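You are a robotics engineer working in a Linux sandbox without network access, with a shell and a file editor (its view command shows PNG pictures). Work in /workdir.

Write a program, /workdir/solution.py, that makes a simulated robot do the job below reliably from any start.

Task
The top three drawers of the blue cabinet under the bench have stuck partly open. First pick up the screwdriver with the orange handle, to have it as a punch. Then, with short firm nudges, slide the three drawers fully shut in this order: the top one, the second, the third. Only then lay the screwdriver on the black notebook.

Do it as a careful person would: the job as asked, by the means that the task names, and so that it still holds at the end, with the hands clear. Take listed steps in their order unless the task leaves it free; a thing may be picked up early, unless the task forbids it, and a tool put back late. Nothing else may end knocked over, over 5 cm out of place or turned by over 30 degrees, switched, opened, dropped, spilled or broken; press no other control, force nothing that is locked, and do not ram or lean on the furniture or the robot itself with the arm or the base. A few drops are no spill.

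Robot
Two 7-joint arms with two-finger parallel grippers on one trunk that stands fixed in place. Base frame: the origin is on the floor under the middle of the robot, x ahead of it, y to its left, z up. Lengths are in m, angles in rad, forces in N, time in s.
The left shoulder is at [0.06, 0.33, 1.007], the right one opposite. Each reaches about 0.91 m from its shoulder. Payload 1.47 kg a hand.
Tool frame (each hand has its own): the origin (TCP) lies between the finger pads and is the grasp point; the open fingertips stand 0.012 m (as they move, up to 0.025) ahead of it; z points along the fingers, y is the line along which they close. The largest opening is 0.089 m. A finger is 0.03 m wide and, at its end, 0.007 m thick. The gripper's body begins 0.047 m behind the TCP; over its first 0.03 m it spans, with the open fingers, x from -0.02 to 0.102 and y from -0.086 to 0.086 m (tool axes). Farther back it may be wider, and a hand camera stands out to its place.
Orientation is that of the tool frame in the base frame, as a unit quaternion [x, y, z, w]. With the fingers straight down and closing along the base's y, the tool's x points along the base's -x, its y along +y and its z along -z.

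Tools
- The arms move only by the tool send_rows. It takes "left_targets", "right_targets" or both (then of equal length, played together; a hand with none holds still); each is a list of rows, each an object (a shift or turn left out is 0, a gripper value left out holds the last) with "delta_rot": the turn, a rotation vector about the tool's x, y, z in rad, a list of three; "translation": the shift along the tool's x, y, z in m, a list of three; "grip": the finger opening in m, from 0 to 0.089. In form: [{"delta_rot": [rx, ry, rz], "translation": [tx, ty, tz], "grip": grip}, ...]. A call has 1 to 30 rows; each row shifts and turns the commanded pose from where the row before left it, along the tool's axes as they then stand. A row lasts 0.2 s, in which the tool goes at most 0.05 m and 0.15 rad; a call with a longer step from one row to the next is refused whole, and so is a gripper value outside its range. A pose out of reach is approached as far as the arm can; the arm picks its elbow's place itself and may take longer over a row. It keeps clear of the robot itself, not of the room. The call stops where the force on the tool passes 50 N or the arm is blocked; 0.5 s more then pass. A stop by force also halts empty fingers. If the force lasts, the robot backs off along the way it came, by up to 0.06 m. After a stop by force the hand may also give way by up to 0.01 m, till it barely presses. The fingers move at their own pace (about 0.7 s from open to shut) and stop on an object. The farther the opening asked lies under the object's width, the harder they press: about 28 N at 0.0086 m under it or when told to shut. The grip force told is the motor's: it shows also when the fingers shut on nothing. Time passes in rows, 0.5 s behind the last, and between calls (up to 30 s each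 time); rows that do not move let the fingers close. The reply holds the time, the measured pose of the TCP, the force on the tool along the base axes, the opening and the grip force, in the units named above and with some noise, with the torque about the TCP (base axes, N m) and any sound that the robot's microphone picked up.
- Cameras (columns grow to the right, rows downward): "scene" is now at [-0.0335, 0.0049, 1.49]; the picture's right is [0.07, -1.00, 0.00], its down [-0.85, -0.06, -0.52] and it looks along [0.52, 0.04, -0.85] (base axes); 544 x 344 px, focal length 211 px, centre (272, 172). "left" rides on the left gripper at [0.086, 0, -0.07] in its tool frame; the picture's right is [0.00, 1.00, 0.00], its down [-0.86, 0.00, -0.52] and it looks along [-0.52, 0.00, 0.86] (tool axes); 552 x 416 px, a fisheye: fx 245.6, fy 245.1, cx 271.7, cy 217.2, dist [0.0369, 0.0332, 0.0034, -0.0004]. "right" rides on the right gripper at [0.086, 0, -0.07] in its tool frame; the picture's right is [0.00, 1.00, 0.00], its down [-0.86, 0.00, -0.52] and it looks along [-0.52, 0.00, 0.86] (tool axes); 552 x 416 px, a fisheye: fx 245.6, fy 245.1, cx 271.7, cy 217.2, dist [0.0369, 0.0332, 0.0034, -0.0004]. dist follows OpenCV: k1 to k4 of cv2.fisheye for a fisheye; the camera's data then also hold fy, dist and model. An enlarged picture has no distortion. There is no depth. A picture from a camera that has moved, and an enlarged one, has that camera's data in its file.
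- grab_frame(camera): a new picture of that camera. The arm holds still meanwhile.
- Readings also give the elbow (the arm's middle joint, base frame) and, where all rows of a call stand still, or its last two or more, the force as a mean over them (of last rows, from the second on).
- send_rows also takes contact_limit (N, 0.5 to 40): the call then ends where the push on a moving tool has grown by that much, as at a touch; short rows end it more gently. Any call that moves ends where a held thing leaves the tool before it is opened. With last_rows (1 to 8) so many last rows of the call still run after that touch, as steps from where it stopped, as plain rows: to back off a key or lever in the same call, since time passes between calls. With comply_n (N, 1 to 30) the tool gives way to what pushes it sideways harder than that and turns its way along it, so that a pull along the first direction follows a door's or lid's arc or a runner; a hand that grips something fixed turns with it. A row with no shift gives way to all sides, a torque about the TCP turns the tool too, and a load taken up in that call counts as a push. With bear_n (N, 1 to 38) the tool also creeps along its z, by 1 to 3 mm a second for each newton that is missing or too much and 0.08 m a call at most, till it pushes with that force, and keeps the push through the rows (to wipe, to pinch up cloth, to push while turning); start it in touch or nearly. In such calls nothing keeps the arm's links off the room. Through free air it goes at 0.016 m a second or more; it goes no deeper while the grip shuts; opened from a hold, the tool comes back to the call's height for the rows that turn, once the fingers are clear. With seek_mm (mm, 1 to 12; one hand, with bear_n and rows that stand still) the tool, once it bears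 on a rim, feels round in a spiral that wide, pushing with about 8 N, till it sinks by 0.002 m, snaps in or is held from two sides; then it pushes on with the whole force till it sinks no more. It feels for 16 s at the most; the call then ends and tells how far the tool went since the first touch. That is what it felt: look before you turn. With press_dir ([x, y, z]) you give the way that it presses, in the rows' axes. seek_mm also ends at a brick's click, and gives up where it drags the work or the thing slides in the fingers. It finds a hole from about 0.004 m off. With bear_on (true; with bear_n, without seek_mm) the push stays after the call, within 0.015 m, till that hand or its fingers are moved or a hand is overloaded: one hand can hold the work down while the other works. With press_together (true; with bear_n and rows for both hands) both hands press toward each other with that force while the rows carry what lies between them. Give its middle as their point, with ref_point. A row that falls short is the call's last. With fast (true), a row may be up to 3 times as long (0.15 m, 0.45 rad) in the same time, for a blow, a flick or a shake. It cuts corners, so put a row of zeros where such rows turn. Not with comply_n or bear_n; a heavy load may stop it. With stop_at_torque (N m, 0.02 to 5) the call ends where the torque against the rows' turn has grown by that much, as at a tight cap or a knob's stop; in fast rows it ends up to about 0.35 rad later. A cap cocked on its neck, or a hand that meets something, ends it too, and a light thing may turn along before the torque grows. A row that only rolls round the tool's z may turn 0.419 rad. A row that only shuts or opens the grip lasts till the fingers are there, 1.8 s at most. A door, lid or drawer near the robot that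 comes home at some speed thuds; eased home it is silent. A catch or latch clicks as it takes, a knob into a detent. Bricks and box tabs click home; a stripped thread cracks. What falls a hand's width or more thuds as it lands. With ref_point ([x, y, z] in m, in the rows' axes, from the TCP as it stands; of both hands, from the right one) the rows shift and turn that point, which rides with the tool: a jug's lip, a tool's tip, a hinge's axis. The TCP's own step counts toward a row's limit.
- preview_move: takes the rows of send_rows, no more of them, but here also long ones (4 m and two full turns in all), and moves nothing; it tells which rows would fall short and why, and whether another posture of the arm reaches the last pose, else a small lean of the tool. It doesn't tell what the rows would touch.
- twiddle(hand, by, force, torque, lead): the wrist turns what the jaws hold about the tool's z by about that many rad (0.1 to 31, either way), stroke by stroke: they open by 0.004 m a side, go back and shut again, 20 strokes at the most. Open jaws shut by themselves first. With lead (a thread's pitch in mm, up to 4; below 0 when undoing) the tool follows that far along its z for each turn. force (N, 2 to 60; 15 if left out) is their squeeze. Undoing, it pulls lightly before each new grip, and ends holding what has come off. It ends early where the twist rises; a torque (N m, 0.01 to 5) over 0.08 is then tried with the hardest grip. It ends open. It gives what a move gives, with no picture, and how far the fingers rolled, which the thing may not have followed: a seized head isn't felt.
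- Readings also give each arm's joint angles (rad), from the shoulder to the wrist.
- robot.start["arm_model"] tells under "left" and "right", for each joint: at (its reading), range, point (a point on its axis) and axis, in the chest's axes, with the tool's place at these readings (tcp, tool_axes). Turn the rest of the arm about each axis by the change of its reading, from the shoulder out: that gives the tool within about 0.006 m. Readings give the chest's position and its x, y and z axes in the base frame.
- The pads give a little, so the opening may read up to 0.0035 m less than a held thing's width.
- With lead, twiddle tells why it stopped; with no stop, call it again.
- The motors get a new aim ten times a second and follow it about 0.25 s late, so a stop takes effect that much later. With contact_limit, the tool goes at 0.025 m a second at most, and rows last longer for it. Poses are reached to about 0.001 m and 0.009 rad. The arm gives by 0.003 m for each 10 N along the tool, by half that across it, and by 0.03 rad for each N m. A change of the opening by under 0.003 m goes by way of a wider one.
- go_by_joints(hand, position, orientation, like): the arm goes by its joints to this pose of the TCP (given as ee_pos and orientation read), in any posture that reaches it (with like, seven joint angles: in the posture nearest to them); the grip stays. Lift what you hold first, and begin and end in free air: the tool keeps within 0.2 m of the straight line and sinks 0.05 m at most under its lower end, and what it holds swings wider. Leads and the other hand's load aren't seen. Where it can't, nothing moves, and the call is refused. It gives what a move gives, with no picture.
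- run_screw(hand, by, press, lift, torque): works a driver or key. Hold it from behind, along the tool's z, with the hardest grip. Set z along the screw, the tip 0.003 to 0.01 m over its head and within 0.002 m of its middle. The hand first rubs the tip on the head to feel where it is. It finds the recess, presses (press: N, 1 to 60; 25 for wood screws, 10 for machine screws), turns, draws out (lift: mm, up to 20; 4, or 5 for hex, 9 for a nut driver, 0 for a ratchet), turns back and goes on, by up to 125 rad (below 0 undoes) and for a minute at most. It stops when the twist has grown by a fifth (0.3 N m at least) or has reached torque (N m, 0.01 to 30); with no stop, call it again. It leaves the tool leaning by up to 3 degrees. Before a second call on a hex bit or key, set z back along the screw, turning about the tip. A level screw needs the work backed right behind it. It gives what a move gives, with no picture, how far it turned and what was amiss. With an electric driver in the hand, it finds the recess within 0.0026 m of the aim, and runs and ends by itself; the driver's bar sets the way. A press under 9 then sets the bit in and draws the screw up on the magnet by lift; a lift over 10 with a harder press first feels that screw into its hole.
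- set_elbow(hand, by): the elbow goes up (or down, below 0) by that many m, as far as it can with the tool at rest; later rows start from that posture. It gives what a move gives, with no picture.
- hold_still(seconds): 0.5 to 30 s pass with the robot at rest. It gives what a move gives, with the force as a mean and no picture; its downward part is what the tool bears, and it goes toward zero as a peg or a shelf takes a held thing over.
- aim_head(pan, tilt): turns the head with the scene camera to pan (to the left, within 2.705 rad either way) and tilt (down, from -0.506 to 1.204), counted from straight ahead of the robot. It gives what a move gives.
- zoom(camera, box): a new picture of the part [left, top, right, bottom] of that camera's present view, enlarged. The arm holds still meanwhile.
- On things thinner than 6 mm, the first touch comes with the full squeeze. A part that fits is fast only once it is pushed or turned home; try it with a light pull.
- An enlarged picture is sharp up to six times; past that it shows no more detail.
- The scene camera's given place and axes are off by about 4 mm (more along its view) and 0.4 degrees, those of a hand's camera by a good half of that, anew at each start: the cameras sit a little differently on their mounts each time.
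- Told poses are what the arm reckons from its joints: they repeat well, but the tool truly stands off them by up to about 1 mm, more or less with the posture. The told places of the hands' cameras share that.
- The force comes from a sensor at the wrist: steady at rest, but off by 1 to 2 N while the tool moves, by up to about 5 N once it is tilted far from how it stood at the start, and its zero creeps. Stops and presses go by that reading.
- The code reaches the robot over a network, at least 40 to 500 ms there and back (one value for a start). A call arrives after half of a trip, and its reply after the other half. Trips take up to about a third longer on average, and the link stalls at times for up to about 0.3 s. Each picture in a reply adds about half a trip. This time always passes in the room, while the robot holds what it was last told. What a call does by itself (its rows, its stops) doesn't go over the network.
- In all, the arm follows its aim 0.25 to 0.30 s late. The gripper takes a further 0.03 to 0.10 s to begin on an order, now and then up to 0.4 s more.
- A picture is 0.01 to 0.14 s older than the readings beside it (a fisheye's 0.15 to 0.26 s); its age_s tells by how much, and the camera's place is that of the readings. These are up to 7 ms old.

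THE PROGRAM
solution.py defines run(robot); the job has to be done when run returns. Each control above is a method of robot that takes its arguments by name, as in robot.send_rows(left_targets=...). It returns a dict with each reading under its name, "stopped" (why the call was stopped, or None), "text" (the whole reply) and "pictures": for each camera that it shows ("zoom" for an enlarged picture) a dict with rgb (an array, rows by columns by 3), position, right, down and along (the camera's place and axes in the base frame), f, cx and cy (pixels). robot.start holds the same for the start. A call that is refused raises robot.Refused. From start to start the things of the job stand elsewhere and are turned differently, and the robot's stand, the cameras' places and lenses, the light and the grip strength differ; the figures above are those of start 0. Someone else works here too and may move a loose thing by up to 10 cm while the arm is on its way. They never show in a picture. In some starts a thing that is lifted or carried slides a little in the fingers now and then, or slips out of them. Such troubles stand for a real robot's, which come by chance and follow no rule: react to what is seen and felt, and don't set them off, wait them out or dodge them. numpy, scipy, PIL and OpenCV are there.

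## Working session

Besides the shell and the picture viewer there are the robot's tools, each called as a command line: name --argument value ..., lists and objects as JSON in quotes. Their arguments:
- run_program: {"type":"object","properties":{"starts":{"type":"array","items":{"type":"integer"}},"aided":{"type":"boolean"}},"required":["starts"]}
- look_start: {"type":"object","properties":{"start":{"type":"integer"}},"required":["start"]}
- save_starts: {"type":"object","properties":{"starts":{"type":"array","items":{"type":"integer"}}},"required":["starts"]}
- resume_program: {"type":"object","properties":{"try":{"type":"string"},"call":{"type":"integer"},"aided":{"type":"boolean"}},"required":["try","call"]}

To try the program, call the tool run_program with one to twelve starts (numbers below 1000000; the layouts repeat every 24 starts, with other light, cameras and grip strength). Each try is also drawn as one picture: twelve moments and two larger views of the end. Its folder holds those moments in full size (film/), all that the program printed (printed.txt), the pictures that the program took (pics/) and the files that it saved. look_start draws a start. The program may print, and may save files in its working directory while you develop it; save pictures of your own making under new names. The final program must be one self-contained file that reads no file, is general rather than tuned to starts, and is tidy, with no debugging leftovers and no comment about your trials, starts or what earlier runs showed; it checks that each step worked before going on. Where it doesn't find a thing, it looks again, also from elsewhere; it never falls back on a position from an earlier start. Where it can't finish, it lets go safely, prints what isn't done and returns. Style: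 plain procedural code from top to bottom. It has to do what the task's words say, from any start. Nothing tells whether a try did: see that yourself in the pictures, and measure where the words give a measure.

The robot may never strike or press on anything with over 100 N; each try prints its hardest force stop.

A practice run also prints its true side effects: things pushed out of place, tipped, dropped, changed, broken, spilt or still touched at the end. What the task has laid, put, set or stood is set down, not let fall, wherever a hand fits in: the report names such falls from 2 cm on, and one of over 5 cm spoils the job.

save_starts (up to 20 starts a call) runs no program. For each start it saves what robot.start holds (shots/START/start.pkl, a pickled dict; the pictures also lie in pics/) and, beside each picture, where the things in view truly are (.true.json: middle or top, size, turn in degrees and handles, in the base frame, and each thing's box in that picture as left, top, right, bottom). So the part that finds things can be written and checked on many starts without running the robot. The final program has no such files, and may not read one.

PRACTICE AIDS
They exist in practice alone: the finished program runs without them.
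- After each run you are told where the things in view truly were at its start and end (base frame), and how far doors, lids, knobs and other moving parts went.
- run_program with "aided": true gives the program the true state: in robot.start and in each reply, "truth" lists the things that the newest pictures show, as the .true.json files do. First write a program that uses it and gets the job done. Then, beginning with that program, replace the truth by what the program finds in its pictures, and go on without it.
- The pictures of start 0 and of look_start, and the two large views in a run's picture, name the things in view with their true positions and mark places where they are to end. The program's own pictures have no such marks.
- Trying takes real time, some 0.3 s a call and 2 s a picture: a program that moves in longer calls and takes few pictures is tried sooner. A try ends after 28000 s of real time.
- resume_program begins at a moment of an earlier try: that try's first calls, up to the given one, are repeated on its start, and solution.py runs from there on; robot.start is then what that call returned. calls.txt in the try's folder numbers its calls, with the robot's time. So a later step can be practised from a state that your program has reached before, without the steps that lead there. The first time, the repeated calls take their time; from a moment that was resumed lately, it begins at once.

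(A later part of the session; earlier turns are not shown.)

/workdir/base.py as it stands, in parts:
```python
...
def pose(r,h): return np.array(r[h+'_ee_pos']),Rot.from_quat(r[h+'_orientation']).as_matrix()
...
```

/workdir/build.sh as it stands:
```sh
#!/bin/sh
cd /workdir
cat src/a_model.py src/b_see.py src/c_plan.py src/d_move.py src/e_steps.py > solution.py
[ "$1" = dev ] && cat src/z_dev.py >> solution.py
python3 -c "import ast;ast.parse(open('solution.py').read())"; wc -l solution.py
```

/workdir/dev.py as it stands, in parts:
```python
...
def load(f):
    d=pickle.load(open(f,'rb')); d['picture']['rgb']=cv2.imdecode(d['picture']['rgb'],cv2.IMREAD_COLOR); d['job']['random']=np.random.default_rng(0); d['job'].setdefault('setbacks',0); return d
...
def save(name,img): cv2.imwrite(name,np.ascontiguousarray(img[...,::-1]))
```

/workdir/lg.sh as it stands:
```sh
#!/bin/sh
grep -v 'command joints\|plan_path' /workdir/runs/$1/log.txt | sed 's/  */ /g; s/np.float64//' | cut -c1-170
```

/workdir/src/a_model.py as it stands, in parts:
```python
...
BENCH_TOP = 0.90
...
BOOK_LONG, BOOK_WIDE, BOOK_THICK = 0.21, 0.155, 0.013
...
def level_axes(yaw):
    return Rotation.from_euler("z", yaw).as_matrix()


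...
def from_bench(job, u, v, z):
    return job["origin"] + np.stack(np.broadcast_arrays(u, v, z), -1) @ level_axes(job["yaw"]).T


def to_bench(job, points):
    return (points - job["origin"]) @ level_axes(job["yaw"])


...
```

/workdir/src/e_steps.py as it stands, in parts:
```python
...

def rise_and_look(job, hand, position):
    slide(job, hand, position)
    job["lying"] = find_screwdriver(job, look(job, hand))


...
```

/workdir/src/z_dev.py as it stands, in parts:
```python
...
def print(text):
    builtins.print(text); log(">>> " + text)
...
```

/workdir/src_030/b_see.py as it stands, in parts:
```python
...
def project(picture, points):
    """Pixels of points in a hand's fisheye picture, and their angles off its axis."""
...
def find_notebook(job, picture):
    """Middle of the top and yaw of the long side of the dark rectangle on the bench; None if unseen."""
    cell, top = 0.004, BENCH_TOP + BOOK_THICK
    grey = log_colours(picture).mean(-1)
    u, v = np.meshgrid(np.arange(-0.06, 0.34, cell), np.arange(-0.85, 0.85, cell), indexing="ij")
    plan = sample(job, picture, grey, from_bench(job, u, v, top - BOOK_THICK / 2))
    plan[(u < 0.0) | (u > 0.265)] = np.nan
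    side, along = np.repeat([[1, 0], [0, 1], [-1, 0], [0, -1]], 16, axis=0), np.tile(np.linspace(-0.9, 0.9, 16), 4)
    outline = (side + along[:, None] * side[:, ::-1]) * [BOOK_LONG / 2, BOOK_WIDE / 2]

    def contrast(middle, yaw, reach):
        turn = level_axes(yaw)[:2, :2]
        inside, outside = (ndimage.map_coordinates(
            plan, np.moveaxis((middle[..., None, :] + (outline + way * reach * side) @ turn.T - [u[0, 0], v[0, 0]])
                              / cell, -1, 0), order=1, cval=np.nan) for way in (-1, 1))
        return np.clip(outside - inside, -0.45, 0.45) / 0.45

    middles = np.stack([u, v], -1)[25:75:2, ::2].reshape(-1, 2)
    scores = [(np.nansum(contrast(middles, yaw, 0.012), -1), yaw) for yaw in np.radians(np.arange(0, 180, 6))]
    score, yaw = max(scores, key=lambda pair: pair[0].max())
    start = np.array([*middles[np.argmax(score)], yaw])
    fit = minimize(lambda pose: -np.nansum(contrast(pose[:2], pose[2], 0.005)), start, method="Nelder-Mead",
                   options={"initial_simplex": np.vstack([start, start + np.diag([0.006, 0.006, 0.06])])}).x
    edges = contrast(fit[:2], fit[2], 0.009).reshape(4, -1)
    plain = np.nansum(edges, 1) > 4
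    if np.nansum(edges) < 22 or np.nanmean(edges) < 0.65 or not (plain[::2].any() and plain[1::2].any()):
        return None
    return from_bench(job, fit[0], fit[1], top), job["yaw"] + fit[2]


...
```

```bash
cd /workdir && ./lg.sh 031_start50 | sed -n 12,40p; ./lg.sh 031_start49 | tail -22; grep -c "notebook is not where" runs/029*/printed.txt runs/030*/printed.txt | grep -v ":0"
```

```text
[ 33.2 #3] fit_lying [0.231 0.178 0.915] -84 err [ 3.452 -2.485 0. ] -2.1 shares [0.492 0.9 ] (0.1s)
[ 35.4 #4] find_hold mid [-1.498 0. 18.213] pitch 1.8 true mid [-1.908 -0.383 15.276] pitch 3.6 y 0.03 0.08 0.1 0.12 (0.3s)
[ 37.8 #5] find_hold mid [-2.334 -0. 14.783] pitch 2.5 true mid [-2.204 0.335 14.651] pitch 3.6 y 0.03 0.08 0.1 0.12 (0.3s)
[ 37.8 #5] plan_nudges 0 cost 0.57 axis [ 0.966 0. -0.259] fingers [ 0.042 -0.999 -0.012] hinge load 0.00 (0.2s)
[ 49.0 #5] travel right cost 0.57 at [-0.226 0.015 0.777] q [ 1.154 0.839 -0.009 2.028 -0.474 1.801 1.167] (0.5s)
[ 49.0 #6] find_hold mid [-1.506 0. 16.318] pitch 2.7 true mid [-1.684 0.153 14.846] pitch 4.0 y 0.02 0.08 0.1 0.12 (0.3s)
[ 52.1 #7] find_hold mid [-1.14 0. 16.899] pitch 2.2 true mid [-0.71 0.598 15.881] pitch 2.0 y 0.02 0.0548 0.1 0.12 (0.3s)
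[ 55.3 #8] find_hold mid [-1.667 0. 16.354] pitch 2.3 true mid [-1.301 -0.127 15.366] pitch 2.6 y 0.03 0.0319 0.1 0.12 (0.3s)
[ 58.4 #8] command right [-0.149 0.015 0.777] F [0.0, 0.2, -1.3] gap 0.0343 heard: click (0.0s)
[ 61.6 #8] command right [-0.131 0.016 0.777] F [-0.7, 0.1, -1.2] gap 0.0343 stopped in row 8 ( (0.0s)
[ 62.8 #8] plan_nudges 1 cost 1.14 axis [ 0.866 0.171 -0.47 ] fingers [ 0.034 -0.932 -0.361] hinge load -0.00 (0.2s)
[ 68.1 #8] travel right cost 1.14 at [-0.23 -0.011 0.744] q [ 1.056 0.595 0.01 2.324 -0.51 1.397 0.937] (0.5s)
[ 68.1 #9] find_hold mid [-2.32 -0. 16.222] pitch 2.6 true mid [-0.556 -0.259 14.103] pitch 2.8 y 0.02 -0.0 0.1 0.12 (0.3s)
[ 71.3 #10] find_hold mid [-1.967 -0. 16.549] pitch 2.7 true mid [-0.978 0.391 14.891] pitch 2.4 y -0.01 -0.0 0.074 0.12 (0.3s)
[ 74.5 #11] find_hold mid [-2.864 -0. 16.767] pitch 3.4 true mid [-0.709 -0.019 14.346] pitch 3.4 y 0.00 -0.0 0.0529 0.12 (0.3s)
[ 77.6 #12] find_hold mid [-2.903 -0. 16.683] pitch 3.3 true mid [-1.214 -0.729 14.245] pitch 2.5 y 0.00 -0.0 0.0304 0.12 0.0 (0.3s)
[ 80.7 #12] command right [-0.131 -0.009 0.746] F [-0.1, -0.1, -1.2] gap 0.034 heard: click (0.0s)
[ 84.1 #12] command right [-0.114 -0.009 0.746] F [-1.3, 0.2, -1.1] gap 0.034 stopped in row 9 ( (0.0s)
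[ 85.2 #12] plan_nudges 2 cost 0.82 axis [ 1. -0. -0.] fingers [0.057 0.998 0. ] hinge load 0.00 (0.2s)
[ 104.6 #12] travel right cost 0.82 at [-0.271 -0.137 0.593] q [-1.41 1.382 0.204 2.04 0.269 1.253 -1.45 ] (1.6s)
[ 104.6 #13] find_hold mid [-1.936 -0. 15.09 ] pitch 2.3 true mid [-1.141 0.399 14.757] pitch 3.3 y -0.02 -0.0 -0.0 0.12 (0.3s)
[ 107.8 #14] find_hold mid [-2.036 -0. 14.714] pitch 2.4 true mid [-0.714 -0.341 14.382] pitch 2.9 y 0.00 -0.0 -0.0 0.0965 (0.3s)
[ 110.9 #15] find_hold mid [-2.152 -0. 15.25 ] pitch 2.3 true mid [-0.755 -0.121 14.982] pitch 2.3 y -0.00 -0.0 -0.0 0.0741 0.0 (0.3s)
[ 114.1 #16] find_hold mid [-2.496 -0. 15.566] pitch 2.4 true mid [-0.663 0.004 14.789] pitch 2.4 y 0.01 -0.0 -0.0 0.0527 0.0 (0.3s)
[ 117.2 #17] find_hold mid [-3.047 -0. 16.476] pitch 2.6 true mid [-0.715 0.38 14.784] pitch 2.8 y -0.00 -0.0 -0.0 0.031 0.0 0.0 (0.3s)
[ 120.5 #17] command right [-0.153 -0.135 0.592] F [-0.6, 0.3, -0.3] gap 0.0333 heard: click (0.0s)
[ 123.9 #17] command right [-0.135 -0.135 0.593] F [-1.3, 0.3, -0.5] gap 0.0333 stopped in row 8 ( (0.0s)
[ 134.9 #17] travel right cost 0.63 at [-0.144 0.05 1.217] q [ 0.631 -0.659 0.066 1.999 -0.199 1.505 -2.465] (0.5s)
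[ 134.9 #18] find_notebook [0.128 0.376 0.913] 75 err [-3.184 -3.713] -0.5 (1.0s)
[ 105.6 #14] find_hold mid [ 0.68 0. 15.1 ] pitch 29.8 true mid [-2.24 0.7 14.821] pitch 29.6 y 0.01 -0.0 -0.0 0.1003 (0.3s)
[ 108.3 #15] find_hold mid [ 0.691 0. 15.243] pitch 29.8 true mid [-1.661 -0.053 14.875] pitch 29.6 y 0.03 -0.0 -0.0 0.0793 0.0 (0.3s)
[ 111.1 #16] find_hold mid [ 0.669 0. 15.333] pitch 29.8 true mid [-2.281 0.473 14.794] pitch 29.3 y 0.02 -0.0 -0.0 0.0572 0.0 (0.3s)
[ 113.9 #17] find_hold mid [ 0.545 0. 15.429] pitch 29.7 true mid [-2.431 -0.333 14.798] pitch 28.2 y 0.04 -0.0 -0.0 0.0371 0.0 (0.3s)
[ 121.1 #17] command left [-0.116 -0.035 0.672] F [0.5, 0.1, -1.8] gap 0.0332 stopped in row 15 heard: click (0.0s)
[ 130.1 #17] travel left cost 0.65 at [-0.144 0.05 1.217] q [ 1.653 -0.245 -0.701 1.602 -0.466 1.501 -2.206] (0.3s)
[ 130.1 #18] find_notebook [0.083 0.416 0.913] 78 err [-1.327 14.375] -1.3 (0.9s)
[ 130.1 #18] find_openings [0.002 0.001 0. ] eye [-0.245 0.046 1.25 ] origin [ 0.571 -0.007 0. ] yaw -0.45 (0.0s)
[ 134.9 #18] travel left cost 0.70 at [0.056 0.495 1.029] q [ 0.151 0.573 -0.884 1.315 0.856 1.622 -1.962] (0.0s)
[ 134.9 #19] find_notebook None (1.0s)
[ 141.2 #19] travel left cost 0.37 at [-0.144 0.05 1.217] q [ 0.775 -0.198 0.017 1.638 -0.264 1.432 -2.356] (0.0s)
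[ 141.2 #20] find_notebook [0.08 0.397 0.913] 80 err [-4.07 -3.732] 1.2 (0.9s)
>>> Trying again: the notebook is not where it was.
[ 146.9 #20] travel left cost 0.59 at [0.051 0.475 1.029] q [-0.042 0.389 -0.481 1.449 0.632 1.44 -1.814] (0.0s)
[ 146.9 #21] find_notebook [0.089 0.395 0.913] 80 err [ 4.369 -6.346] 0.9 (1.0s)
[ 146.9 #22] find_hold mid [ 0.845 0. 16.72 ] pitch 29.1 true mid [-2.772 -0.461 14.894] pitch 28.7 y 0.03 -0.0 -0.0 -0.0 (0.3s)
[ 153.1 #22] command left [0.065 0.456 0.943] F [0.4, 0.3, 0.1] gap 0.032 stopped in row 13 (0.0s)
[ 155.8 #23] find_screwdriver [0.072 0.45 0.928] -71 err [ 2.926 -2.685 0. ] -0.9 (0.4s)
[ 160.8 #23] travel left cost 0.31 at [-0.144 0.05 1.217] q [ 0.775 -0.19 0.017 1.629 -0.266 1.434 -2.35 ] (0.0s)
[ 160.8 #24] find_notebook [0.083 0.396 0.913] 82 err [-0.755 -5.006] 3.4 (1.0s)
[ 160.8 #24] find_screwdriver [0.063 0.451 0.928] -72 err [-5.695 -1.771 0. ] -2.3 (0.4s)
>>> Done: the three drawers are shut and the screwdriver lies on the notebook.
runs/030_start52/printed.txt:1
```

```bash
cd /workdir && ./lg.sh 031_start50 | tail -22; python3 - <<'E'
from dev import *
a=load('runs/031_start49/look_019_lay_on_notebook.pkl'); b=load('runs/030_start52/look_019_lay_on_notebook.pkl'); c=load('runs/031_start49/look_018_overview.pkl')
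save('tmp.png',np.hstack([a['picture']['rgb'],b['picture']['rgb'],c['picture']['rgb']]))
E
```

```text
>>> Trying again: the screwdriver slipped out of the fingers.
[ 152.6 #20] travel right cost 0.48 at [-0.144 0.05 1.217] q [ 1.44 -0.726 -0.339 1.962 -0.575 1.689 -2.097] (0.0s)
[ 152.6 #21] find_notebook [0.128 0.375 0.913] 75 err [-3.324 -3.972] -0.2 (1.0s)
[ 152.6 #21] find_screwdriver [0.109 0.317 0.928] 91 err [-0.894 -6.1 0. ] -2.3 (0.4s)
[ 152.6 #21] choose_grasp ('left', 1, (0.065)) (0.7s)
[ 159.3 #21] travel right cost 0.67 at [-0.229 -0.372 1.12 ] q [ 0.236 -0.814 -0.676 2.059 -0.481 1.75 -2.702] (0.0s)
[ 159.3 #21] plan_pick 1.27 gap 0.06 variant [0. 0. 0.] (0.0s)
[ 170.2 #21] travel left cost 1.27 at [0.109 0.317 1.029] q [ 1.105 0.492 -0.96 1.419 0.401 1.436 1.732] (0.0s)
[ 170.2 #22] find_screwdriver [0.112 0.324 0.928] 92 err [1.996 1.167 0. ] -0.7 (0.4s)
[ 175.1 #22] command left [0.111 0.325 0.939] F [0.3, 0.0, 0.1] gap 0.0598 (0.0s)
[ 175.1 #23] fit_lying [0.111 0.323 0.928] 92 err [ 1.526 -0.575 0. ] -1.0 shares [0.79 0.989] (0.1s)
[ 177.0 #24] find_hold mid [0.872 0. 7.192] pitch 2.3 true mid [-2.078 0.766 11.088] pitch 4.0 y -0.03 -0.0 -0.0 -0.0 (0.3s)
[ 179.4 #25] find_hold mid [ 0.208 0. 11.242] pitch 2.9 true mid [-2.56 0.656 11.189] pitch 2.9 y -0.03 -0.0 -0.0 -0.0 (0.3s)
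[ 181.4 #25] travel left cost 0.35 at [0.143 0.322 1.029] q [ 0.94 0.588 -0.876 1.253 0.455 1.487 1.94 ] (0.0s)
[ 181.4 #26] find_notebook [0.132 0.382 0.913] 76 err [0.46 2.549] 0.9 (1.1s)
[ 181.4 #27] find_hold mid [ 0.246 0. 11.685] pitch 3.0 true mid [-2.367 -0.162 11.239] pitch 3.8 y -0.02 -0.0 -0.0 -0.0 (0.3s)
[ 188.7 #27] command left [0.146 0.328 0.939] F [0.1, -0.1, 0.6] gap 0.0337 stopped in row 14 (0.0s)
[ 191.6 #28] find_screwdriver [0.148 0.327 0.928] 105 err [0.856 1.78 0. ] -0.1 (0.4s)
[ 202.8 #28] travel left cost 0.98 at [-0.144 0.05 1.217] q [ 1.748 0.362 -0.79 1.033 -0.067 1.643 -2.136] (0.1s)
[ 202.8 #29] find_notebook [0.13 0.385 0.913] 75 err [-1.989 5.308] -0.1 (1.1s)
[ 202.8 #29] find_screwdriver [0.147 0.329 0.928] 103 err [-0.606 3.825 0. ] -1.9 (0.4s)
>>> Done: the three drawers are shut and the screwdriver lies on the notebook.
```

View /workdir/tmp.png

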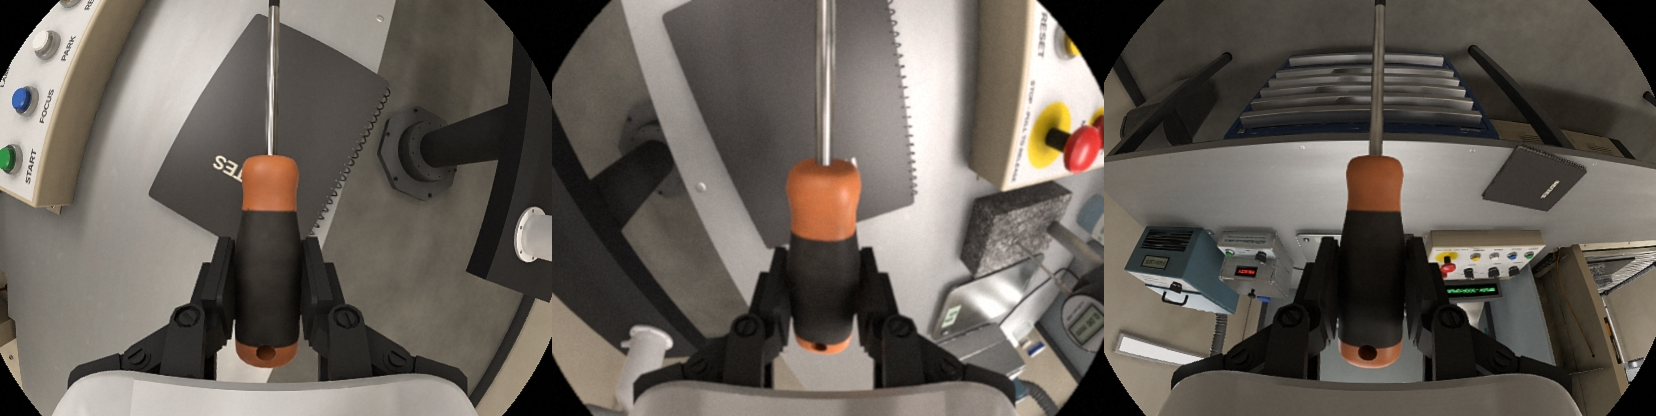

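```bash
cd /workdir && cat > t_book.py <<'E'
import sys,glob
src=open('src/b_see.py').read().replace("    plain = np.nansum(edges, 1) > 4\n","    plain = np.nansum(edges, 1) > 4\n    DBG.update(e=edges,fit=fit)\n")
from dev import *
DBG={}
exec(src)
for f in sorted(sum((glob.glob(f'runs/{p}/look*{sys.argv[2]}.pkl') for p in sys.argv[1].split(',')),[])):
    d=load(f); job=d['job']; t=d['truth'].get('notebook')
    if t is None: continue
    r=find_notebook(job,d['picture']); e=DBG['e']; fit=DBG['fit']
    err=(from_bench(job,fit[0],fit[1],0)-t['centre'])[:2]*1000; ey=(np.degrees(job['yaw']+fit[2])-t['yaw'])%180-90
    if r is None or np.linalg.norm(err)>float(sys.argv[3]) or abs(ey)>4:
        print(f[5:],'None' if r is None else 'ok',err.round(0),round(ey,1),'sum',np.nansum(e,1).round(1),'n',np.isfinite(e).sum(1),flush=True)
E
python3 t_book.py '029*,030*,031*' lay_on_notebook 9
cat >> src/z_dev.py <<'E'

dev_work = work
def work(job):
    import os
    if job["reading"]["clock"] > 1 and os.path.exists("/workdir/resume.txt"):
        saved = pickle.load(open(open("/workdir/resume.txt").read().strip(), "rb"))["job"]
        job.update({k: v for k, v in saved.items() if k != "reading"})
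        globals()["find_workplace"] = lambda job: None
    dev_work(job)
dev_build = build_arm
def build_arm(start, hand):
    return dev_build(start, hand) if "arm_model" in start else None
E
echo /workdir/runs/030_start50/look_005_overview.pkl > resume.txt; ./build.sh dev
```

```text
029_start30/look_025_lay_on_notebook.pkl ok [8. 8.] -0.4 sum [ 8.  0. 15.  7.] n [ 8  0 15  7]
030_start44/look_025_lay_on_notebook.pkl ok [9. 2.] -0.4 sum [ 5.9 14.1 11.1 13. ] n [ 7 15 12 13]
030_start52/look_019_lay_on_notebook.pkl None [-2. -6.] -0.8 sum [ 0. 16.  4. 14.] n [ 0 16  4 14]
031_start49/look_019_lay_on_notebook.pkl None [7. 2.] -1.2 sum [ 8.9  3.7 -1.2 16. ] n [10  6 13 16]
1407 solution.py
```

resume_program --try "030_start50" --call 31 --aided true

```text
start 50: the program ran to its end; ended at 399 s after 212 calls; force stops 0; side effects: none; picture: runs/032_start50/film.png
truly, at the start (base frame, m): cross screwdriver middle [0.714, -0.084, 0.915], turned -82.0 degrees; top drawer cabinet drawer middle [0.593, -0.2, 0.706], slid to 0.08 (shut 0.0, open 0.375); second drawer cabinet drawer middle [0.573, -0.2, 0.634], slid to 0.1 (shut 0.0, open 0.375); third drawer cabinet drawer middle [0.553, -0.2, 0.562], slid to 0.12 (shut 0.0, open 0.375); notebook middle [0.611, 0.171, 0.906], turned 165.0 degrees
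truly, at the end (base frame, m): cross screwdriver middle [0.609, 0.171, 0.921], turned 45.0 degrees; top drawer cabinet drawer middle [0.673, -0.2, 0.706], slid to -0.0 (shut 0.0, open 0.375); second drawer cabinet drawer middle [0.673, -0.2, 0.634], slid to -0.0 (shut 0.0, open 0.375); third drawer cabinet drawer middle [0.673, -0.2, 0.562], slid to -0.0 (shut 0.0, open 0.375); notebook middle [0.611, 0.171, 0.906], turned 165.0 degrees
truly, parts that move: top drawer cabinet drawer slides from 0 (shut) to 375 (open) mm: 80 at the start, 0 to 80 on the way, -0 at the end; second drawer cabinet drawer slides from 0 (shut) to 375 (open) mm: 100 at the start, -0 to 100 on the way, -0 at the end; third drawer cabinet drawer slides from 0 (shut) to 375 (open) mm: 120 at the start, 0 to 120 on the way, -0 at the end; gauge plunger slides from 0 (shut) to 25 (open) mm: -0 at the start, -0 to -0 on the way, -0 at the end; emergency stop slides from 0 (shut) to 8 (open) mm: 0 at the start, 0 to 0 on the way, 0 at the end; reset button slides from 0 (shut) to 4 (open) mm: -0 at the start, -0 to -0 on the way, -0 at the end; park button slides from 0 (shut) to 4 (open) mm: -0 at the start, -0 to -0 on the way, -0 at the end; main switch turns from 0 (shut) to 90 (open) degrees: 90 at the start, 90 to 90 on the way, 90 at the end
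Trying again: the screwdriver slipped out of the fingers.
Trying again: the screwdriver slipped out of the fingers.
Trying again: the screwdriver slipped out of the fingers.
Done: the three drawers are shut and the screwdriver lies on the notebook.
```

```bash
cd /workdir && ./lg.sh 032_start50 | grep -v "find_hold\|plan_nudges" | head -90
```

```text
[ 55.2 #0] travel right cost 0.02 at [-0.144 0.05 1.217] q [ 1.44 -0.728 -0.337 1.963 -0.575 1.69 -2.096] (0.0s)
[ 55.2 #1] find_notebook [0.128 0.375 0.913] 74 err [-2.995 -4.078] -0.5 (1.1s)
[ 55.2 #1] find_screwdriver [0.256 0.191 0.915] -75 err [ 3.418 -1.578 -2. ] 4.0 (0.4s)
[ 55.2 #1] find_openings [0.078 0.097 0.117] eye [-0.249 0.05 1.249] origin [ 0.478 -0.208 0. ] yaw -0.22 (0.0s)
[ 55.2 #1] choose_grasp None (0.2s)
[ 55.2 #1] plan_rolling left cost 2.02 index 7 (0.0s)
[ 55.2 #1] plan_rolling right cost 1.90 index 3 (0.0s)
[ 55.2 #1] plan_rolling right cost 2.39 index 3 (0.0s)
[ 65.1 #1] travel right cost 2.39 at [0.226 0.183 1.04 ] q [-0.015 0.608 0.71 1.283 -0.599 0.981 -2.65 ] (0.0s)
[ 65.1 #2] find_screwdriver [0.255 0.193 0.915] -76 err [ 2.747 -0.315 -2. ] 2.6 (0.3s)
[ 71.2 #2] command right [0.243 0.189 0.958] F [-0.4, 0.0, 0.8] gap 0.0 stopped in row 24 (0.0s)
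[ 73.9 #2] command right [0.21 0.181 0.946] F [-0.2, 0.0, 0.1] gap 0.0 (0.0s)
[ 76.4 #3] find_screwdriver [0.241 0.189 0.915] -73 err [ 0.312 -1.099 0. ] 0.6 (0.3s)
[ 76.4 #3] roll_nearer done, now [0.241 0.189 0.915] (0.8s)
[ 76.4 #3] choose_grasp None (0.2s)
[ 85.8 #3] travel right cost 0.83 at [-0.227 -0.373 1.12 ] q [ 0.236 -0.814 -0.676 2.059 -0.481 1.75 -2.702] (0.0s)
[ 85.8 #3] plan_pick 6.01 gap 0.045 variant [0.3 0. 0. ] (0.0s)
[ 94.6 #3] travel left cost 6.01 at [0.213 0.216 1.023] q [ 0.736 0.476 -0.391 1.481 0.554 0.743 -1.267] (0.0s)
[ 94.6 #4] find_screwdriver [0.24 0.191 0.915] -75 err [-0.462 0.913 0. ] -0.6 (0.3s)
[ 100.2 #4] command left [0.23 0.201 0.935] F [0.1, -0.1, 0.2] gap 0.0449 (0.0s)
[ 100.2 #5] fit_lying [0.239 0.192 0.915] -74 err [-1.269 1.764 0. ] -0.4 shares [0.805 0.954] (0.1s)
[ 102.3 #5] plan_drag left shift [-0.1 -0. 0. ] (0.0s)
[ 107.2 #5] command left [0.131 0.199 0.938] F [0.3, -0.4, -1.0] gap 0.034 (0.0s)
[ 110.2 #6] find_screwdriver [0.139 0.189 0.915] -75 err [-0.66 0.035 0. ] -0.5 (0.3s)
[ 110.2 #6] drag_nearer done, now [0.139 0.189 0.915] (1.0s)
[ 110.2 #6] choose_grasp ('right', 1, (0.3267993877991494)) (11.1s)
[ 130.2 #6] travel left cost 0.65 at [-0.231 0.867 1.22 ] q [-0.166 -0.278 -0.679 1.509 -0.18 1.847 1.467] (0.0s)
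[ 130.2 #6] plan_pick 1.70 gap 0.06 variant [0. 0. 0.] (0.0s)
[ 144.1 #6] travel right cost 1.70 at [0.134 0.203 1.018] q [ 0.855 0.838 -0.556 0.753 0.147 1.68 1.764] (0.1s)
[ 144.1 #7] find_screwdriver [0.143 0.187 0.915] -75 err [ 3.819 -1.984 0. ] -0.5 (0.4s)
[ 149.0 #7] command right [0.142 0.19 0.93 ] F [-0.7, -0.1, 0.3] gap 0.0605 (0.0s)
[ 149.0 #8] fit_lying [0.142 0.185 0.915] -73 err [ 3.041 -3.441 0. ] 0.9 shares [0.584 0.913] (0.1s)
>>> Trying again: the screwdriver slipped out of the fingers.
[ 162.3 #9] travel right cost 1.26 at [-0.144 0.05 1.217] q [ 1.44 -0.727 -0.337 1.962 -0.575 1.69 -2.096] (0.1s)
[ 162.3 #10] find_notebook [0.129 0.375 0.913] 75 err [-2.201 -4.946] -0.2 (1.1s)
[ 162.3 #10] find_screwdriver [0.125 0.215 0.915] -81 err [ 1.721 -2.837 0. ] -2.1 (0.4s)
[ 162.3 #10] choose_grasp ('right', 1, (0.3267993877991494)) (14.0s)
[ 162.3 #10] plan_pick 3.91 gap 0.06 variant [0.17 0. 0. ] (0.0s)
[ 189.8 #10] travel right cost 3.91 at [0.112 0.23 1.022] q [ 1.213 0.752 -0.919 1.103 0.275 1.447 1.897] (0.1s)
[ 189.8 #11] find_screwdriver [0.126 0.216 0.915] -81 err [ 3.008 -1.247 0. ] -1.9 (0.4s)
[ 194.7 #11] command right [0.123 0.221 0.933] F [-0.1, 0.2, -0.1] gap 0.0605 (0.0s)
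[ 194.7 #12] fit_lying [0.126 0.216 0.915] -81 err [ 3.139 -1.581 0. ] -2.5 shares [0.775 0.922] (0.1s)
[ 212.8 #14] travel right cost 0.80 at [-0.233 0.003 0.783] q [ 1.156 0.381 0.068 2.484 -0.639 1.387 1.259] (0.7s)
[ 219.2 #16] travel right cost 0.41 at [-0.212 0.004 0.783] q [ 1.139 0.36 0.068 2.513 -0.746 1.355 1.29 ] (0.0s)
[ 225.4 #18] command right [-0.157 -0.001 0.782] F [0.2, 0.5, -1.4] gap 0.032 heard: click (0.0s)
[ 229.1 #18] command right [-0.137 -0.001 0.781] F [-0.9, 0.1, -1.4] gap 0.032 stopped in row 10 (0.0s)
[ 243.3 #18] travel right cost 1.72 at [-0.237 -0.258 0.747] q [ 0.814 -1.123 -2.289 2.314 -0.096 1.289 -0.316] (0.8s)
[ 246.6 #19] travel right cost 1.10 at [-0.237 -0.259 0.747] q [ 0.705 -1.122 -2.252 2.387 -0.131 1.206 -0.287] (0.0s)
[ 264.0 #23] command right [-0.118 -0.26 0.746] F [-2.2, 0.7, -0.9] gap 0.032 stopped in row 11 heard: click (0.0s)
[ 272.1 #23] travel right cost 0.78 at [-0.279 -0.259 0.592] q [ 1.02 -1.509 -2.702 1.858 -0.029 1.37 -1.135] (0.3s)
[ 288.1 #28] command right [-0.161 -0.259 0.594] F [-0.3, 0.5, -0.4] gap 0.032 heard: click (0.0s)
[ 292.0 #28] command right [-0.14 -0.259 0.593] F [-1.1, 0.7, -0.4] gap 0.032 stopped in row 11 (0.0s)
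[ 306.0 #28] travel right cost 0.55 at [-0.144 0.05 1.217] q [ 1.441 -0.727 -0.338 1.962 -0.575 1.69 -2.095] (0.6s)
[ 306.0 #29] find_notebook [0.128 0.376 0.913] 74 err [-2.46 -4.206] -0.8 (1.1s)
[ 306.0 #29] find_openings [ 0.01 -0. -0.003] eye [-0.249 0.048 1.25 ] origin [ 0.478 -0.208 0. ] yaw -0.32 (0.0s)
[ 314.5 #29] travel right cost 0.51 at [0.071 0.319 1.034] q [ 1.173 0.36 -0.537 1.586 0.294 0.834 -0.236] (0.0s)
[ 314.5 #30] find_notebook [0.129 0.381 0.913] 75 err [-1.458 1.326] -0.3 (1.0s)
>>> Trying again: the screwdriver slipped out of the fingers.
[ 325.3 #31] travel right cost 0.50 at [-0.144 0.05 1.217] q [ 1.441 -0.726 -0.338 1.961 -0.575 1.69 -2.094] (0.0s)
[ 325.3 #32] find_notebook [0.128 0.375 0.913] 75 err [-2.435 -5.182] -0.3 (0.9s)
[ 325.3 #32] find_screwdriver [0.067 0.315 0.928] 45 err [-0.663 -5.793 0. ] -0.1 (0.4s)
[ 325.3 #32] choose_grasp ('left', -1, (0.065)) (0.7s)
[ 332.5 #32] travel right cost 0.67 at [-0.226 -0.373 1.12 ] q [ 0.236 -0.814 -0.676 2.059 -0.481 1.75 -2.702] (0.0s)
[ 332.5 #32] plan_pick 1.02 gap 0.06 variant [0. 0. 0.] (0.0s)
[ 341.3 #32] travel left cost 1.02 at [0.067 0.315 1.029] q [ 0.43 0.199 -0. 1.617 -0. 1.325 -1.928] (0.0s)
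[ 341.3 #33] find_screwdriver [0.065 0.322 0.928] 45 err [-2.572 2.023 0. ] -0.2 (0.3s)
[ 346.0 #33] command left [0.065 0.323 0.94 ] F [0.2, -0.2, -0.1] gap 0.0598 (0.0s)
[ 346.0 #34] fit_lying [0.066 0.322 0.928] 45 err [-1.521 1.839 0. ] -0.3 shares [1. 0.757] (0.2s)
>>> Trying again: the screwdriver slipped out of the fingers.
[ 356.9 #36] travel left cost 0.36 at [-0.144 0.05 1.217] q [ 1.229 0.285 -0.017 1.032 -0.351 1.677 -1.998] (0.0s)
[ 356.9 #37] find_notebook [0.13 0.385 0.913] 74 err [-0.722 5.276] -1.0 (1.0s)
[ 356.9 #37] find_screwdriver [0.097 0.342 0.928] 48 err [0.005 4.381 0. ] -2.1 (0.5s)
[ 356.9 #37] choose_grasp ('left', 1, (0.065)) (0.6s)
[ 356.9 #37] plan_pick 0.95 gap 0.06 variant [0. 0. 0.] (0.0s)
[ 368.8 #37] travel left cost 0.95 at [0.097 0.342 1.029] q [ 0.858 0.304 -0.595 1.533 0.172 1.358 1.086] (0.0s)
[ 368.8 #38] find_screwdriver [0.098 0.337 0.928] 49 err [ 0.731 -0.923 0. ] -1.0 (0.4s)
[ 373.8 #38] command left [0.098 0.338 0.938] F [0.3, 0.0, -0.2] gap 0.0598 (0.0s)
[ 373.8 #39] fit_lying [0.097 0.335 0.928] 50 err [ 0.38 -2.101 0. ] -0.1 shares [0.583 0.983] (0.1s)
[ 380.6 #41] travel left cost 0.33 at [0.09 0.346 1.029] q [ 0.867 0.276 -0.6 1.567 0.167 1.353 1.015] (0.0s)
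[ 380.6 #42] find_notebook [0.13 0.381 0.913] 74 err [-0.673 0.855] -1.5 (1.1s)
[ 387.7 #43] command left [0.09 0.341 0.939] F [0.3, -0.5, 0.6] gap 0.0333 stopped in row 14 (0.0s)
[ 390.6 #44] find_screwdriver [0.091 0.339 0.928] 45 err [ 1.261 -0.649 0. ] -0.2 (0.4s)
[ 398.9 #44] travel left cost 0.78 at [-0.144 0.05 1.217] q [ 1.229 0.285 -0.017 1.032 -0.351 1.676 -1.997] (0.0s)
[ 398.9 #45] find_notebook [0.131 0.385 0.913] 74 err [2.168 4.512] -0.9 (1.1s)
[ 398.9 #45] find_screwdriver [0.091 0.344 0.928] 43 err [2.733 4.28 0. ] -1.9 (0.5s)
>>> Done: the three drawers are shut and the screwdriver lies on the notebook.
```

View /workdir/runs/032_start50/film.png

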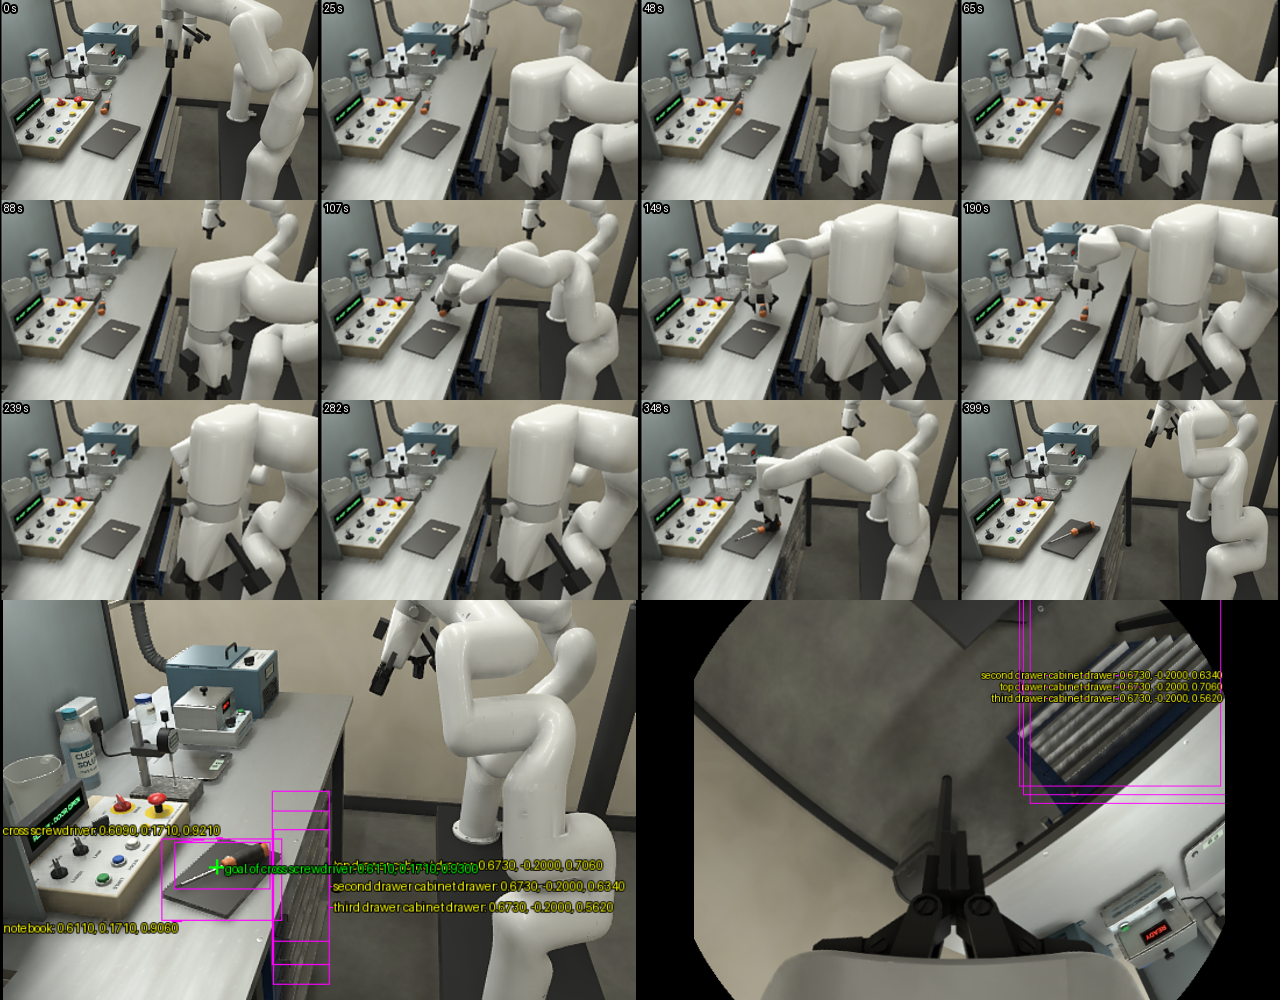

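```bash
cd /workdir && rm resume.txt && cat > t_book2.py <<'E'
import sys,glob
src=open('src/b_see.py').read().replace("    plain = np.nansum(edges, 1) >","    DBG.update(e=edges,fit=fit)\n    plain = np.nansum(edges, 1) >")
from dev import *
import warnings; warnings.simplefilter('ignore')
DBG={}
exec(src)
out=[]
k=int(sys.argv[2])
fs=sorted(sum((glob.glob(f'runs/{p}/look*{w}.pkl') for p in sys.argv[1].split(',') for w in ('overview','lay_on_notebook','rise_and_look','hover')),[]))
book={}
for f in fs:
    t=pickle.load(open(f,'rb'))['truth'].get('notebook')
    if t: book.setdefault(f.split('/')[1],t)
for f in fs[k::2]:
    d=load(f); job=d['job']; t=d['truth'].get('notebook') or book.get(f.split('/')[1])
    r=find_notebook(job,d['picture']); e=DBG['e']; fit=DBG['fit']
    err=(from_bench(job,fit[0],fit[1],0)-t['centre'])[:2]*1000; ey=(np.degrees(job['yaw']+fit[2])-t['yaw'])%180-90
    out.append((f,r is not None,err,ey,e))
pickle.dump(out,open(f'book{k}.pkl','wb'))
E
(python3 t_book2.py '029*,030*,031*,032*' 0 & python3 t_book2.py '029*,030*,031*,032*' 1; wait) && python3 - <<'E'
import pickle,numpy as np,warnings
warnings.simplefilter('ignore')
o=pickle.load(open('/workdir/book0.pkl','rb'))+pickle.load(open('/workdir/book1.pkl','rb'))
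print(len(o))
for f,ok,err,ey,e in sorted(o,key=lambda x:x[0]):
    good=np.linalg.norm(err)<12 and abs(ey)<5
    s=np.nansum(e,1)
    if not good or not ok: print(f[5:-4],'acc' if ok else 'rej','good' if good else 'BAD',err.round(0),round(ey,1),s.round(1),np.isfinite(e).sum(1),round(np.nansum(e),1),round(np.nanmean(e),2))
E
```

```text
187
029_start38/look_018_overview acc BAD [-10.   9.] -0.1 [ 9.6 13.  11.  16. ] [16 13 11 16] 49.6 0.89
029_start38/look_020_rise_and_look rej BAD [  -7. -334.] 38.5 [-0.5 10.5  1.9 -0.6] [ 5 15 11 16] 11.3 0.24
029_start40/look_029_rise_and_look rej BAD [ -5. -18.] -1.5 [ 5.8 15.  14.8  0.2] [12 15 16 16] 35.7 0.61
029_start42/look_035_rise_and_look rej good [-1.  1.] 1.4 [15.3 16.  -1.3 -1.7] [16 16  8  7] 28.3 0.6
029_start47/look_022_overview rej BAD [12.  1.] -0.5 [ 13.4  16.  -10.4  16. ] [16 16 16 16] 35.0 0.55
029_start51/look_021_rise_and_look rej BAD [  39. -349.] 13.9 [ 3.5 13.1 -0.6 -0.3] [16 16 16 16] 15.7 0.25
029_start54/look_003_overview rej BAD [  61. -193.] -0.2 [ 0.1  0.3 13.5  2.6] [12 13 16 16] 16.4 0.29
029_start54/look_022_rise_and_look acc BAD [-36. -29.] -87.5 [16.   0.   0.  10.9] [16  0  0 11] 26.9 1.0
030_start34/look_001_overview acc BAD [-10.  -7.] 0.4 [10.6 16.  14.  14.9] [16 16 14 16] 55.5 0.9
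030_start34/look_022_overview acc BAD [-11.  -8.] -0.8 [10.5 16.  16.  14.9] [15 16 16 16] 57.4 0.91
030_start44/look_020_rise_and_look rej BAD [ -17. -514.] -68.0 [ 4.1  2.3 -0.2  0.1] [13  5  5  8] 6.3 0.2
030_start48/look_001_overview rej good [11.  5.] 0.7 [ 11.4  16.  -11.6  16. ] [15 16 16 16] 31.8 0.51
030_start52/look_019_lay_on_notebook rej good [-2. -6.] -0.8 [ 0. 16.  4. 14.] [ 0 16  4 14] 34.0 1.0
031_start49/look_002_hover rej BAD [ -17. -621.] 28.4 [ 3.2 -1.2  0.7 13.1] [ 6  2 16 16] 15.8 0.39
031_start49/look_018_overview acc BAD [-2. 15.] -1.2 [16.   7.  -1.8 16. ] [16  7 14 16] 37.2 0.7
031_start49/look_019_lay_on_notebook rej good [7. 2.] -1.2 [ 8.9  3.7 -1.2 16. ] [10  6 13 16] 27.5 0.61
031_start50/look_029_overview acc BAD [ 1. 14.] -1.0 [16.  16.   0.4 14.9] [16 16 16 16] 47.3 0.74
032_start50/look_004_hover rej BAD [   8. -138.] 30.3 [ 4.  -0.1  1.9  6.9] [ 4 12 16  9] 12.6 0.31
032_start50/look_006_rise_and_look rej BAD [ 103. -201.] -54.8 [ 0.   2.3 16.  -0.4] [ 0  7 16  8] 17.8 0.58
032_start50/look_007_hover rej BAD [ -6. -84.] 21.5 [12.   4.   2.5  1.1] [12  7 16  4] 19.6 0.5
032_start50/look_011_hover rej BAD [ 24. -30.] 38.3 [15.9  2.8  2.5 -1. ] [16 11 15  3] 20.2 0.45
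```

```bash
cd /workdir && python3 - <<'E'
from dev import *
out=[]
for f in ['029_start47/look_022_overview','030_start48/look_001_overview','031_start50/look_029_overview','031_start49/look_018_overview']:
    d=load(f'runs/{f}.pkl'); job=d['job']; p=d['picture']; t=d['truth']['notebook']
    c=to_bench(job,np.array(t['centre']))
    u,v=np.meshgrid(np.arange(0.34,-0.06,-0.001),np.arange(c[1]+0.2,c[1]-0.2,-0.001),indexing='ij')
    px,_=project(p,from_bench(job,u,v,BENCH_TOP+BOOK_THICK/2))
    img=cv2.remap(p['rgb'],px.astype(np.float32),None,cv2.INTER_CUBIC)
    corners=np.array(t['centre'])+np.array([[1,1,0],[1,-1,0],[-1,-1,0],[-1,1,0]])*[0.0775,0.105,0]@level_axes(np.radians(t['yaw'])).T
    b=to_bench(job,corners); pts=np.stack([(c[1]+0.2-b[:,1])*1000,(0.34-b[:,0])*1000],-1).astype(np.int32)
    cv2.polylines(img,[pts],True,(0,255,0),1); cv2.line(img,(0,340),(400,340),(255,0,0),1)
    out.append(img[:400,:400])
save('tmp.png',np.hstack(out))
E
```

```text
(no output)
```

View /workdir/tmp.png

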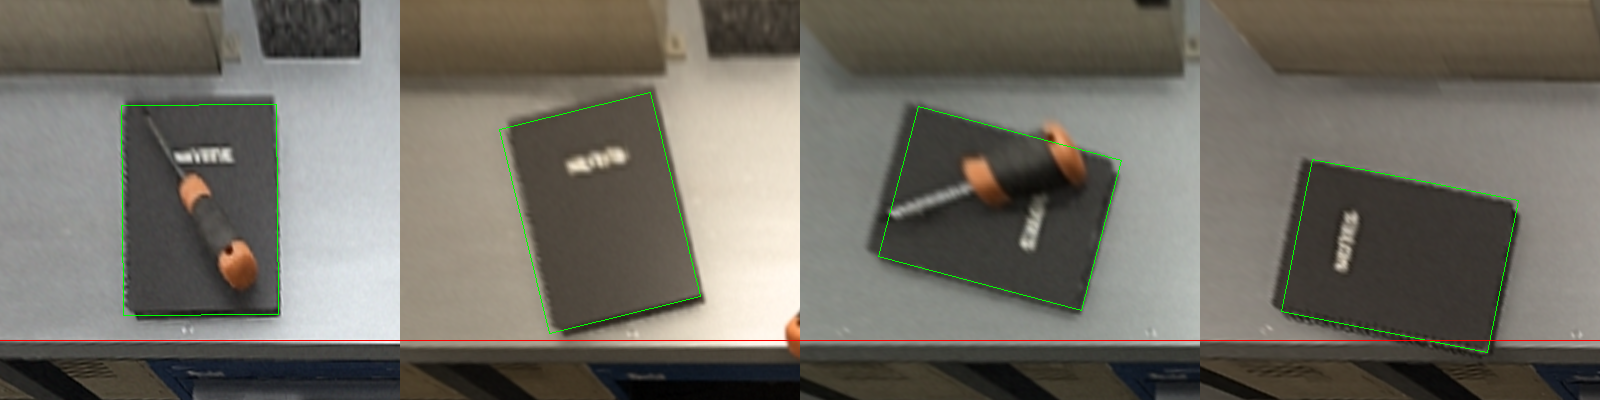

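```bash
cd /workdir && python3 - <<'E'
p='src/b_see.py'; s=open(p).read()
old=s[s.index("    fit = minimize(lambda pose: -np.nansum(contrast"):s.index("    return from_bench(job, fit[0], fit[1], top)")]
new='''    # The shaded side faces widen the dark patch, so its edges are sought at two distances from the outline.
    fit = minimize(lambda pose: -np.nansum([contrast(pose[:2], pose[2], reach) for reach in (0.005, 0.011)]), start,
                   method="Nelder-Mead",
                   options={"initial_simplex": np.vstack([start, start + np.diag([0.006, 0.006, 0.06])])}).x
    edges = np.fmax(*(contrast(fit[:2], fit[2], reach) for reach in (0.009, 0.016))).reshape(4, -1)
    plain = np.nansum(edges, 1) > 3
'''
new+=old[old.index("    if np.nansum(edges) < 22"):]
s=s.replace(old,new); open(p,'w').write(s)
E
cat > t_book3.py <<'E'
import pickle,numpy as np,warnings
warnings.simplefilter('ignore')
o=pickle.load(open('/workdir/book0.pkl','rb'))+pickle.load(open('/workdir/book1.pkl','rb'))
print(len(o))
for f,ok,err,ey,e in sorted(o,key=lambda x:x[0]):
    good=np.linalg.norm(err)<12 and abs(ey)<5
    s=np.nansum(e,1)
    if not good or not ok or np.nanmean(e)<0.8: print(f[5:-4],'acc' if ok else 'rej','good' if good else 'BAD',err.round(0),round(ey,1),s.round(1),np.isfinite(e).sum(1),round(np.nansum(e),1),round(np.nanmean(e),2))
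E=np.array([x[2] for x in o if x[1] and np.linalg.norm(x[2])<25]); print(len(E),np.sqrt((E**2).mean(0)))
E
python3 t_book3.py | tail -1
(python3 t_book2.py '029*,030*,031*,032*' 0 & python3 t_book2.py '029*,030*,031*,032*' 1; wait) && python3 t_book3.py
```

```text
171 [3.90585235 4.44294572]
187
029_start35/look_021_rise_and_look acc good [-5.  3.] -0.3 [ 4.7 16.  10.3 11.6] [16 16 11 12] 42.6 0.77
029_start38/look_018_overview acc BAD [-10.  10.] -0.2 [15.9 13.  11.  16. ] [16 13 11 16] 55.9 1.0
029_start38/look_020_rise_and_look rej BAD [ -10. -342.] 41.2 [-0.6 13.5  3.5 -0.5] [ 6 16 11 16] 15.9 0.32
029_start40/look_029_rise_and_look rej BAD [ -4. -16.] -0.5 [ 6.3 16.  14.7  0.9] [12 16 16 16] 37.9 0.63
029_start42/look_033_lay_on_notebook acc good [-2. -2.] 2.0 [15.3 16.   4.5 -0.1] [16 16  5  8] 35.8 0.8
029_start42/look_035_rise_and_look acc good [-4. -3.] 1.6 [15.2 16.   6.5 -0.7] [16 16  8  7] 37.0 0.79
029_start51/look_021_rise_and_look rej BAD [  38. -347.] 12.8 [ 3.6 15.   0.1 -0.2] [16 16 16 16] 18.5 0.29
029_start54/look_001_overview acc good [-4. -8.] 2.2 [16.  -1.4 15.7 16. ] [16 10 16 16] 46.3 0.8
029_start54/look_003_overview rej BAD [  60. -194.] 0.4 [ 0.   0.4 14.4  3.3] [12 13 16 16] 18.1 0.32
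029_start54/look_022_rise_and_look acc BAD [-35. -30.] -86.2 [16.  0.  0. 11.] [16  0  0 11] 27.0 1.0
030_start34/look_001_overview acc BAD [-12.  -6.] -0.1 [10.9 16.  14.  15. ] [16 16 14 16] 56.0 0.9
030_start34/look_022_overview acc BAD [-12.  -8.] -0.8 [10.7 16.  15.  14.9] [15 16 15 16] 56.7 0.91
030_start44/look_020_rise_and_look rej BAD [ -22. -514.] -70.8 [ 7.8  4.8 -0.2  1.4] [13  8  4  8] 13.8 0.42
031_start49/look_002_hover rej BAD [ -19. -620.] 29.6 [ 3.8 -2.   0.7 15.4] [ 6  3 16 16] 17.9 0.44
032_start50/look_004_hover rej BAD [  11. -137.] 29.9 [4.  0.2 3.1 9.7] [ 4 11 16 11] 17.0 0.41
032_start50/look_006_rise_and_look rej BAD [ 105. -207.] -55.3 [ 0.   2.9 16.  -0.1] [ 0  7 16  8] 18.8 0.61
032_start50/look_007_hover rej BAD [ -5. -85.] 21.7 [12.   5.   4.   1.1] [12  7 16  4] 22.2 0.57
032_start50/look_011_hover acc BAD [ 20. -30.] 35.2 [16.   7.5  6.7  0. ] [16 10 16  4] 30.2 0.66
176 [3.88645221 4.15531871]
```

```bash
cd /workdir && sed -i 's/np.nanmean(edges) < 0.65/np.nanmean(edges) < 0.7/' src/b_see.py && ./build.sh dev
```

```text
1409 solution.py
```

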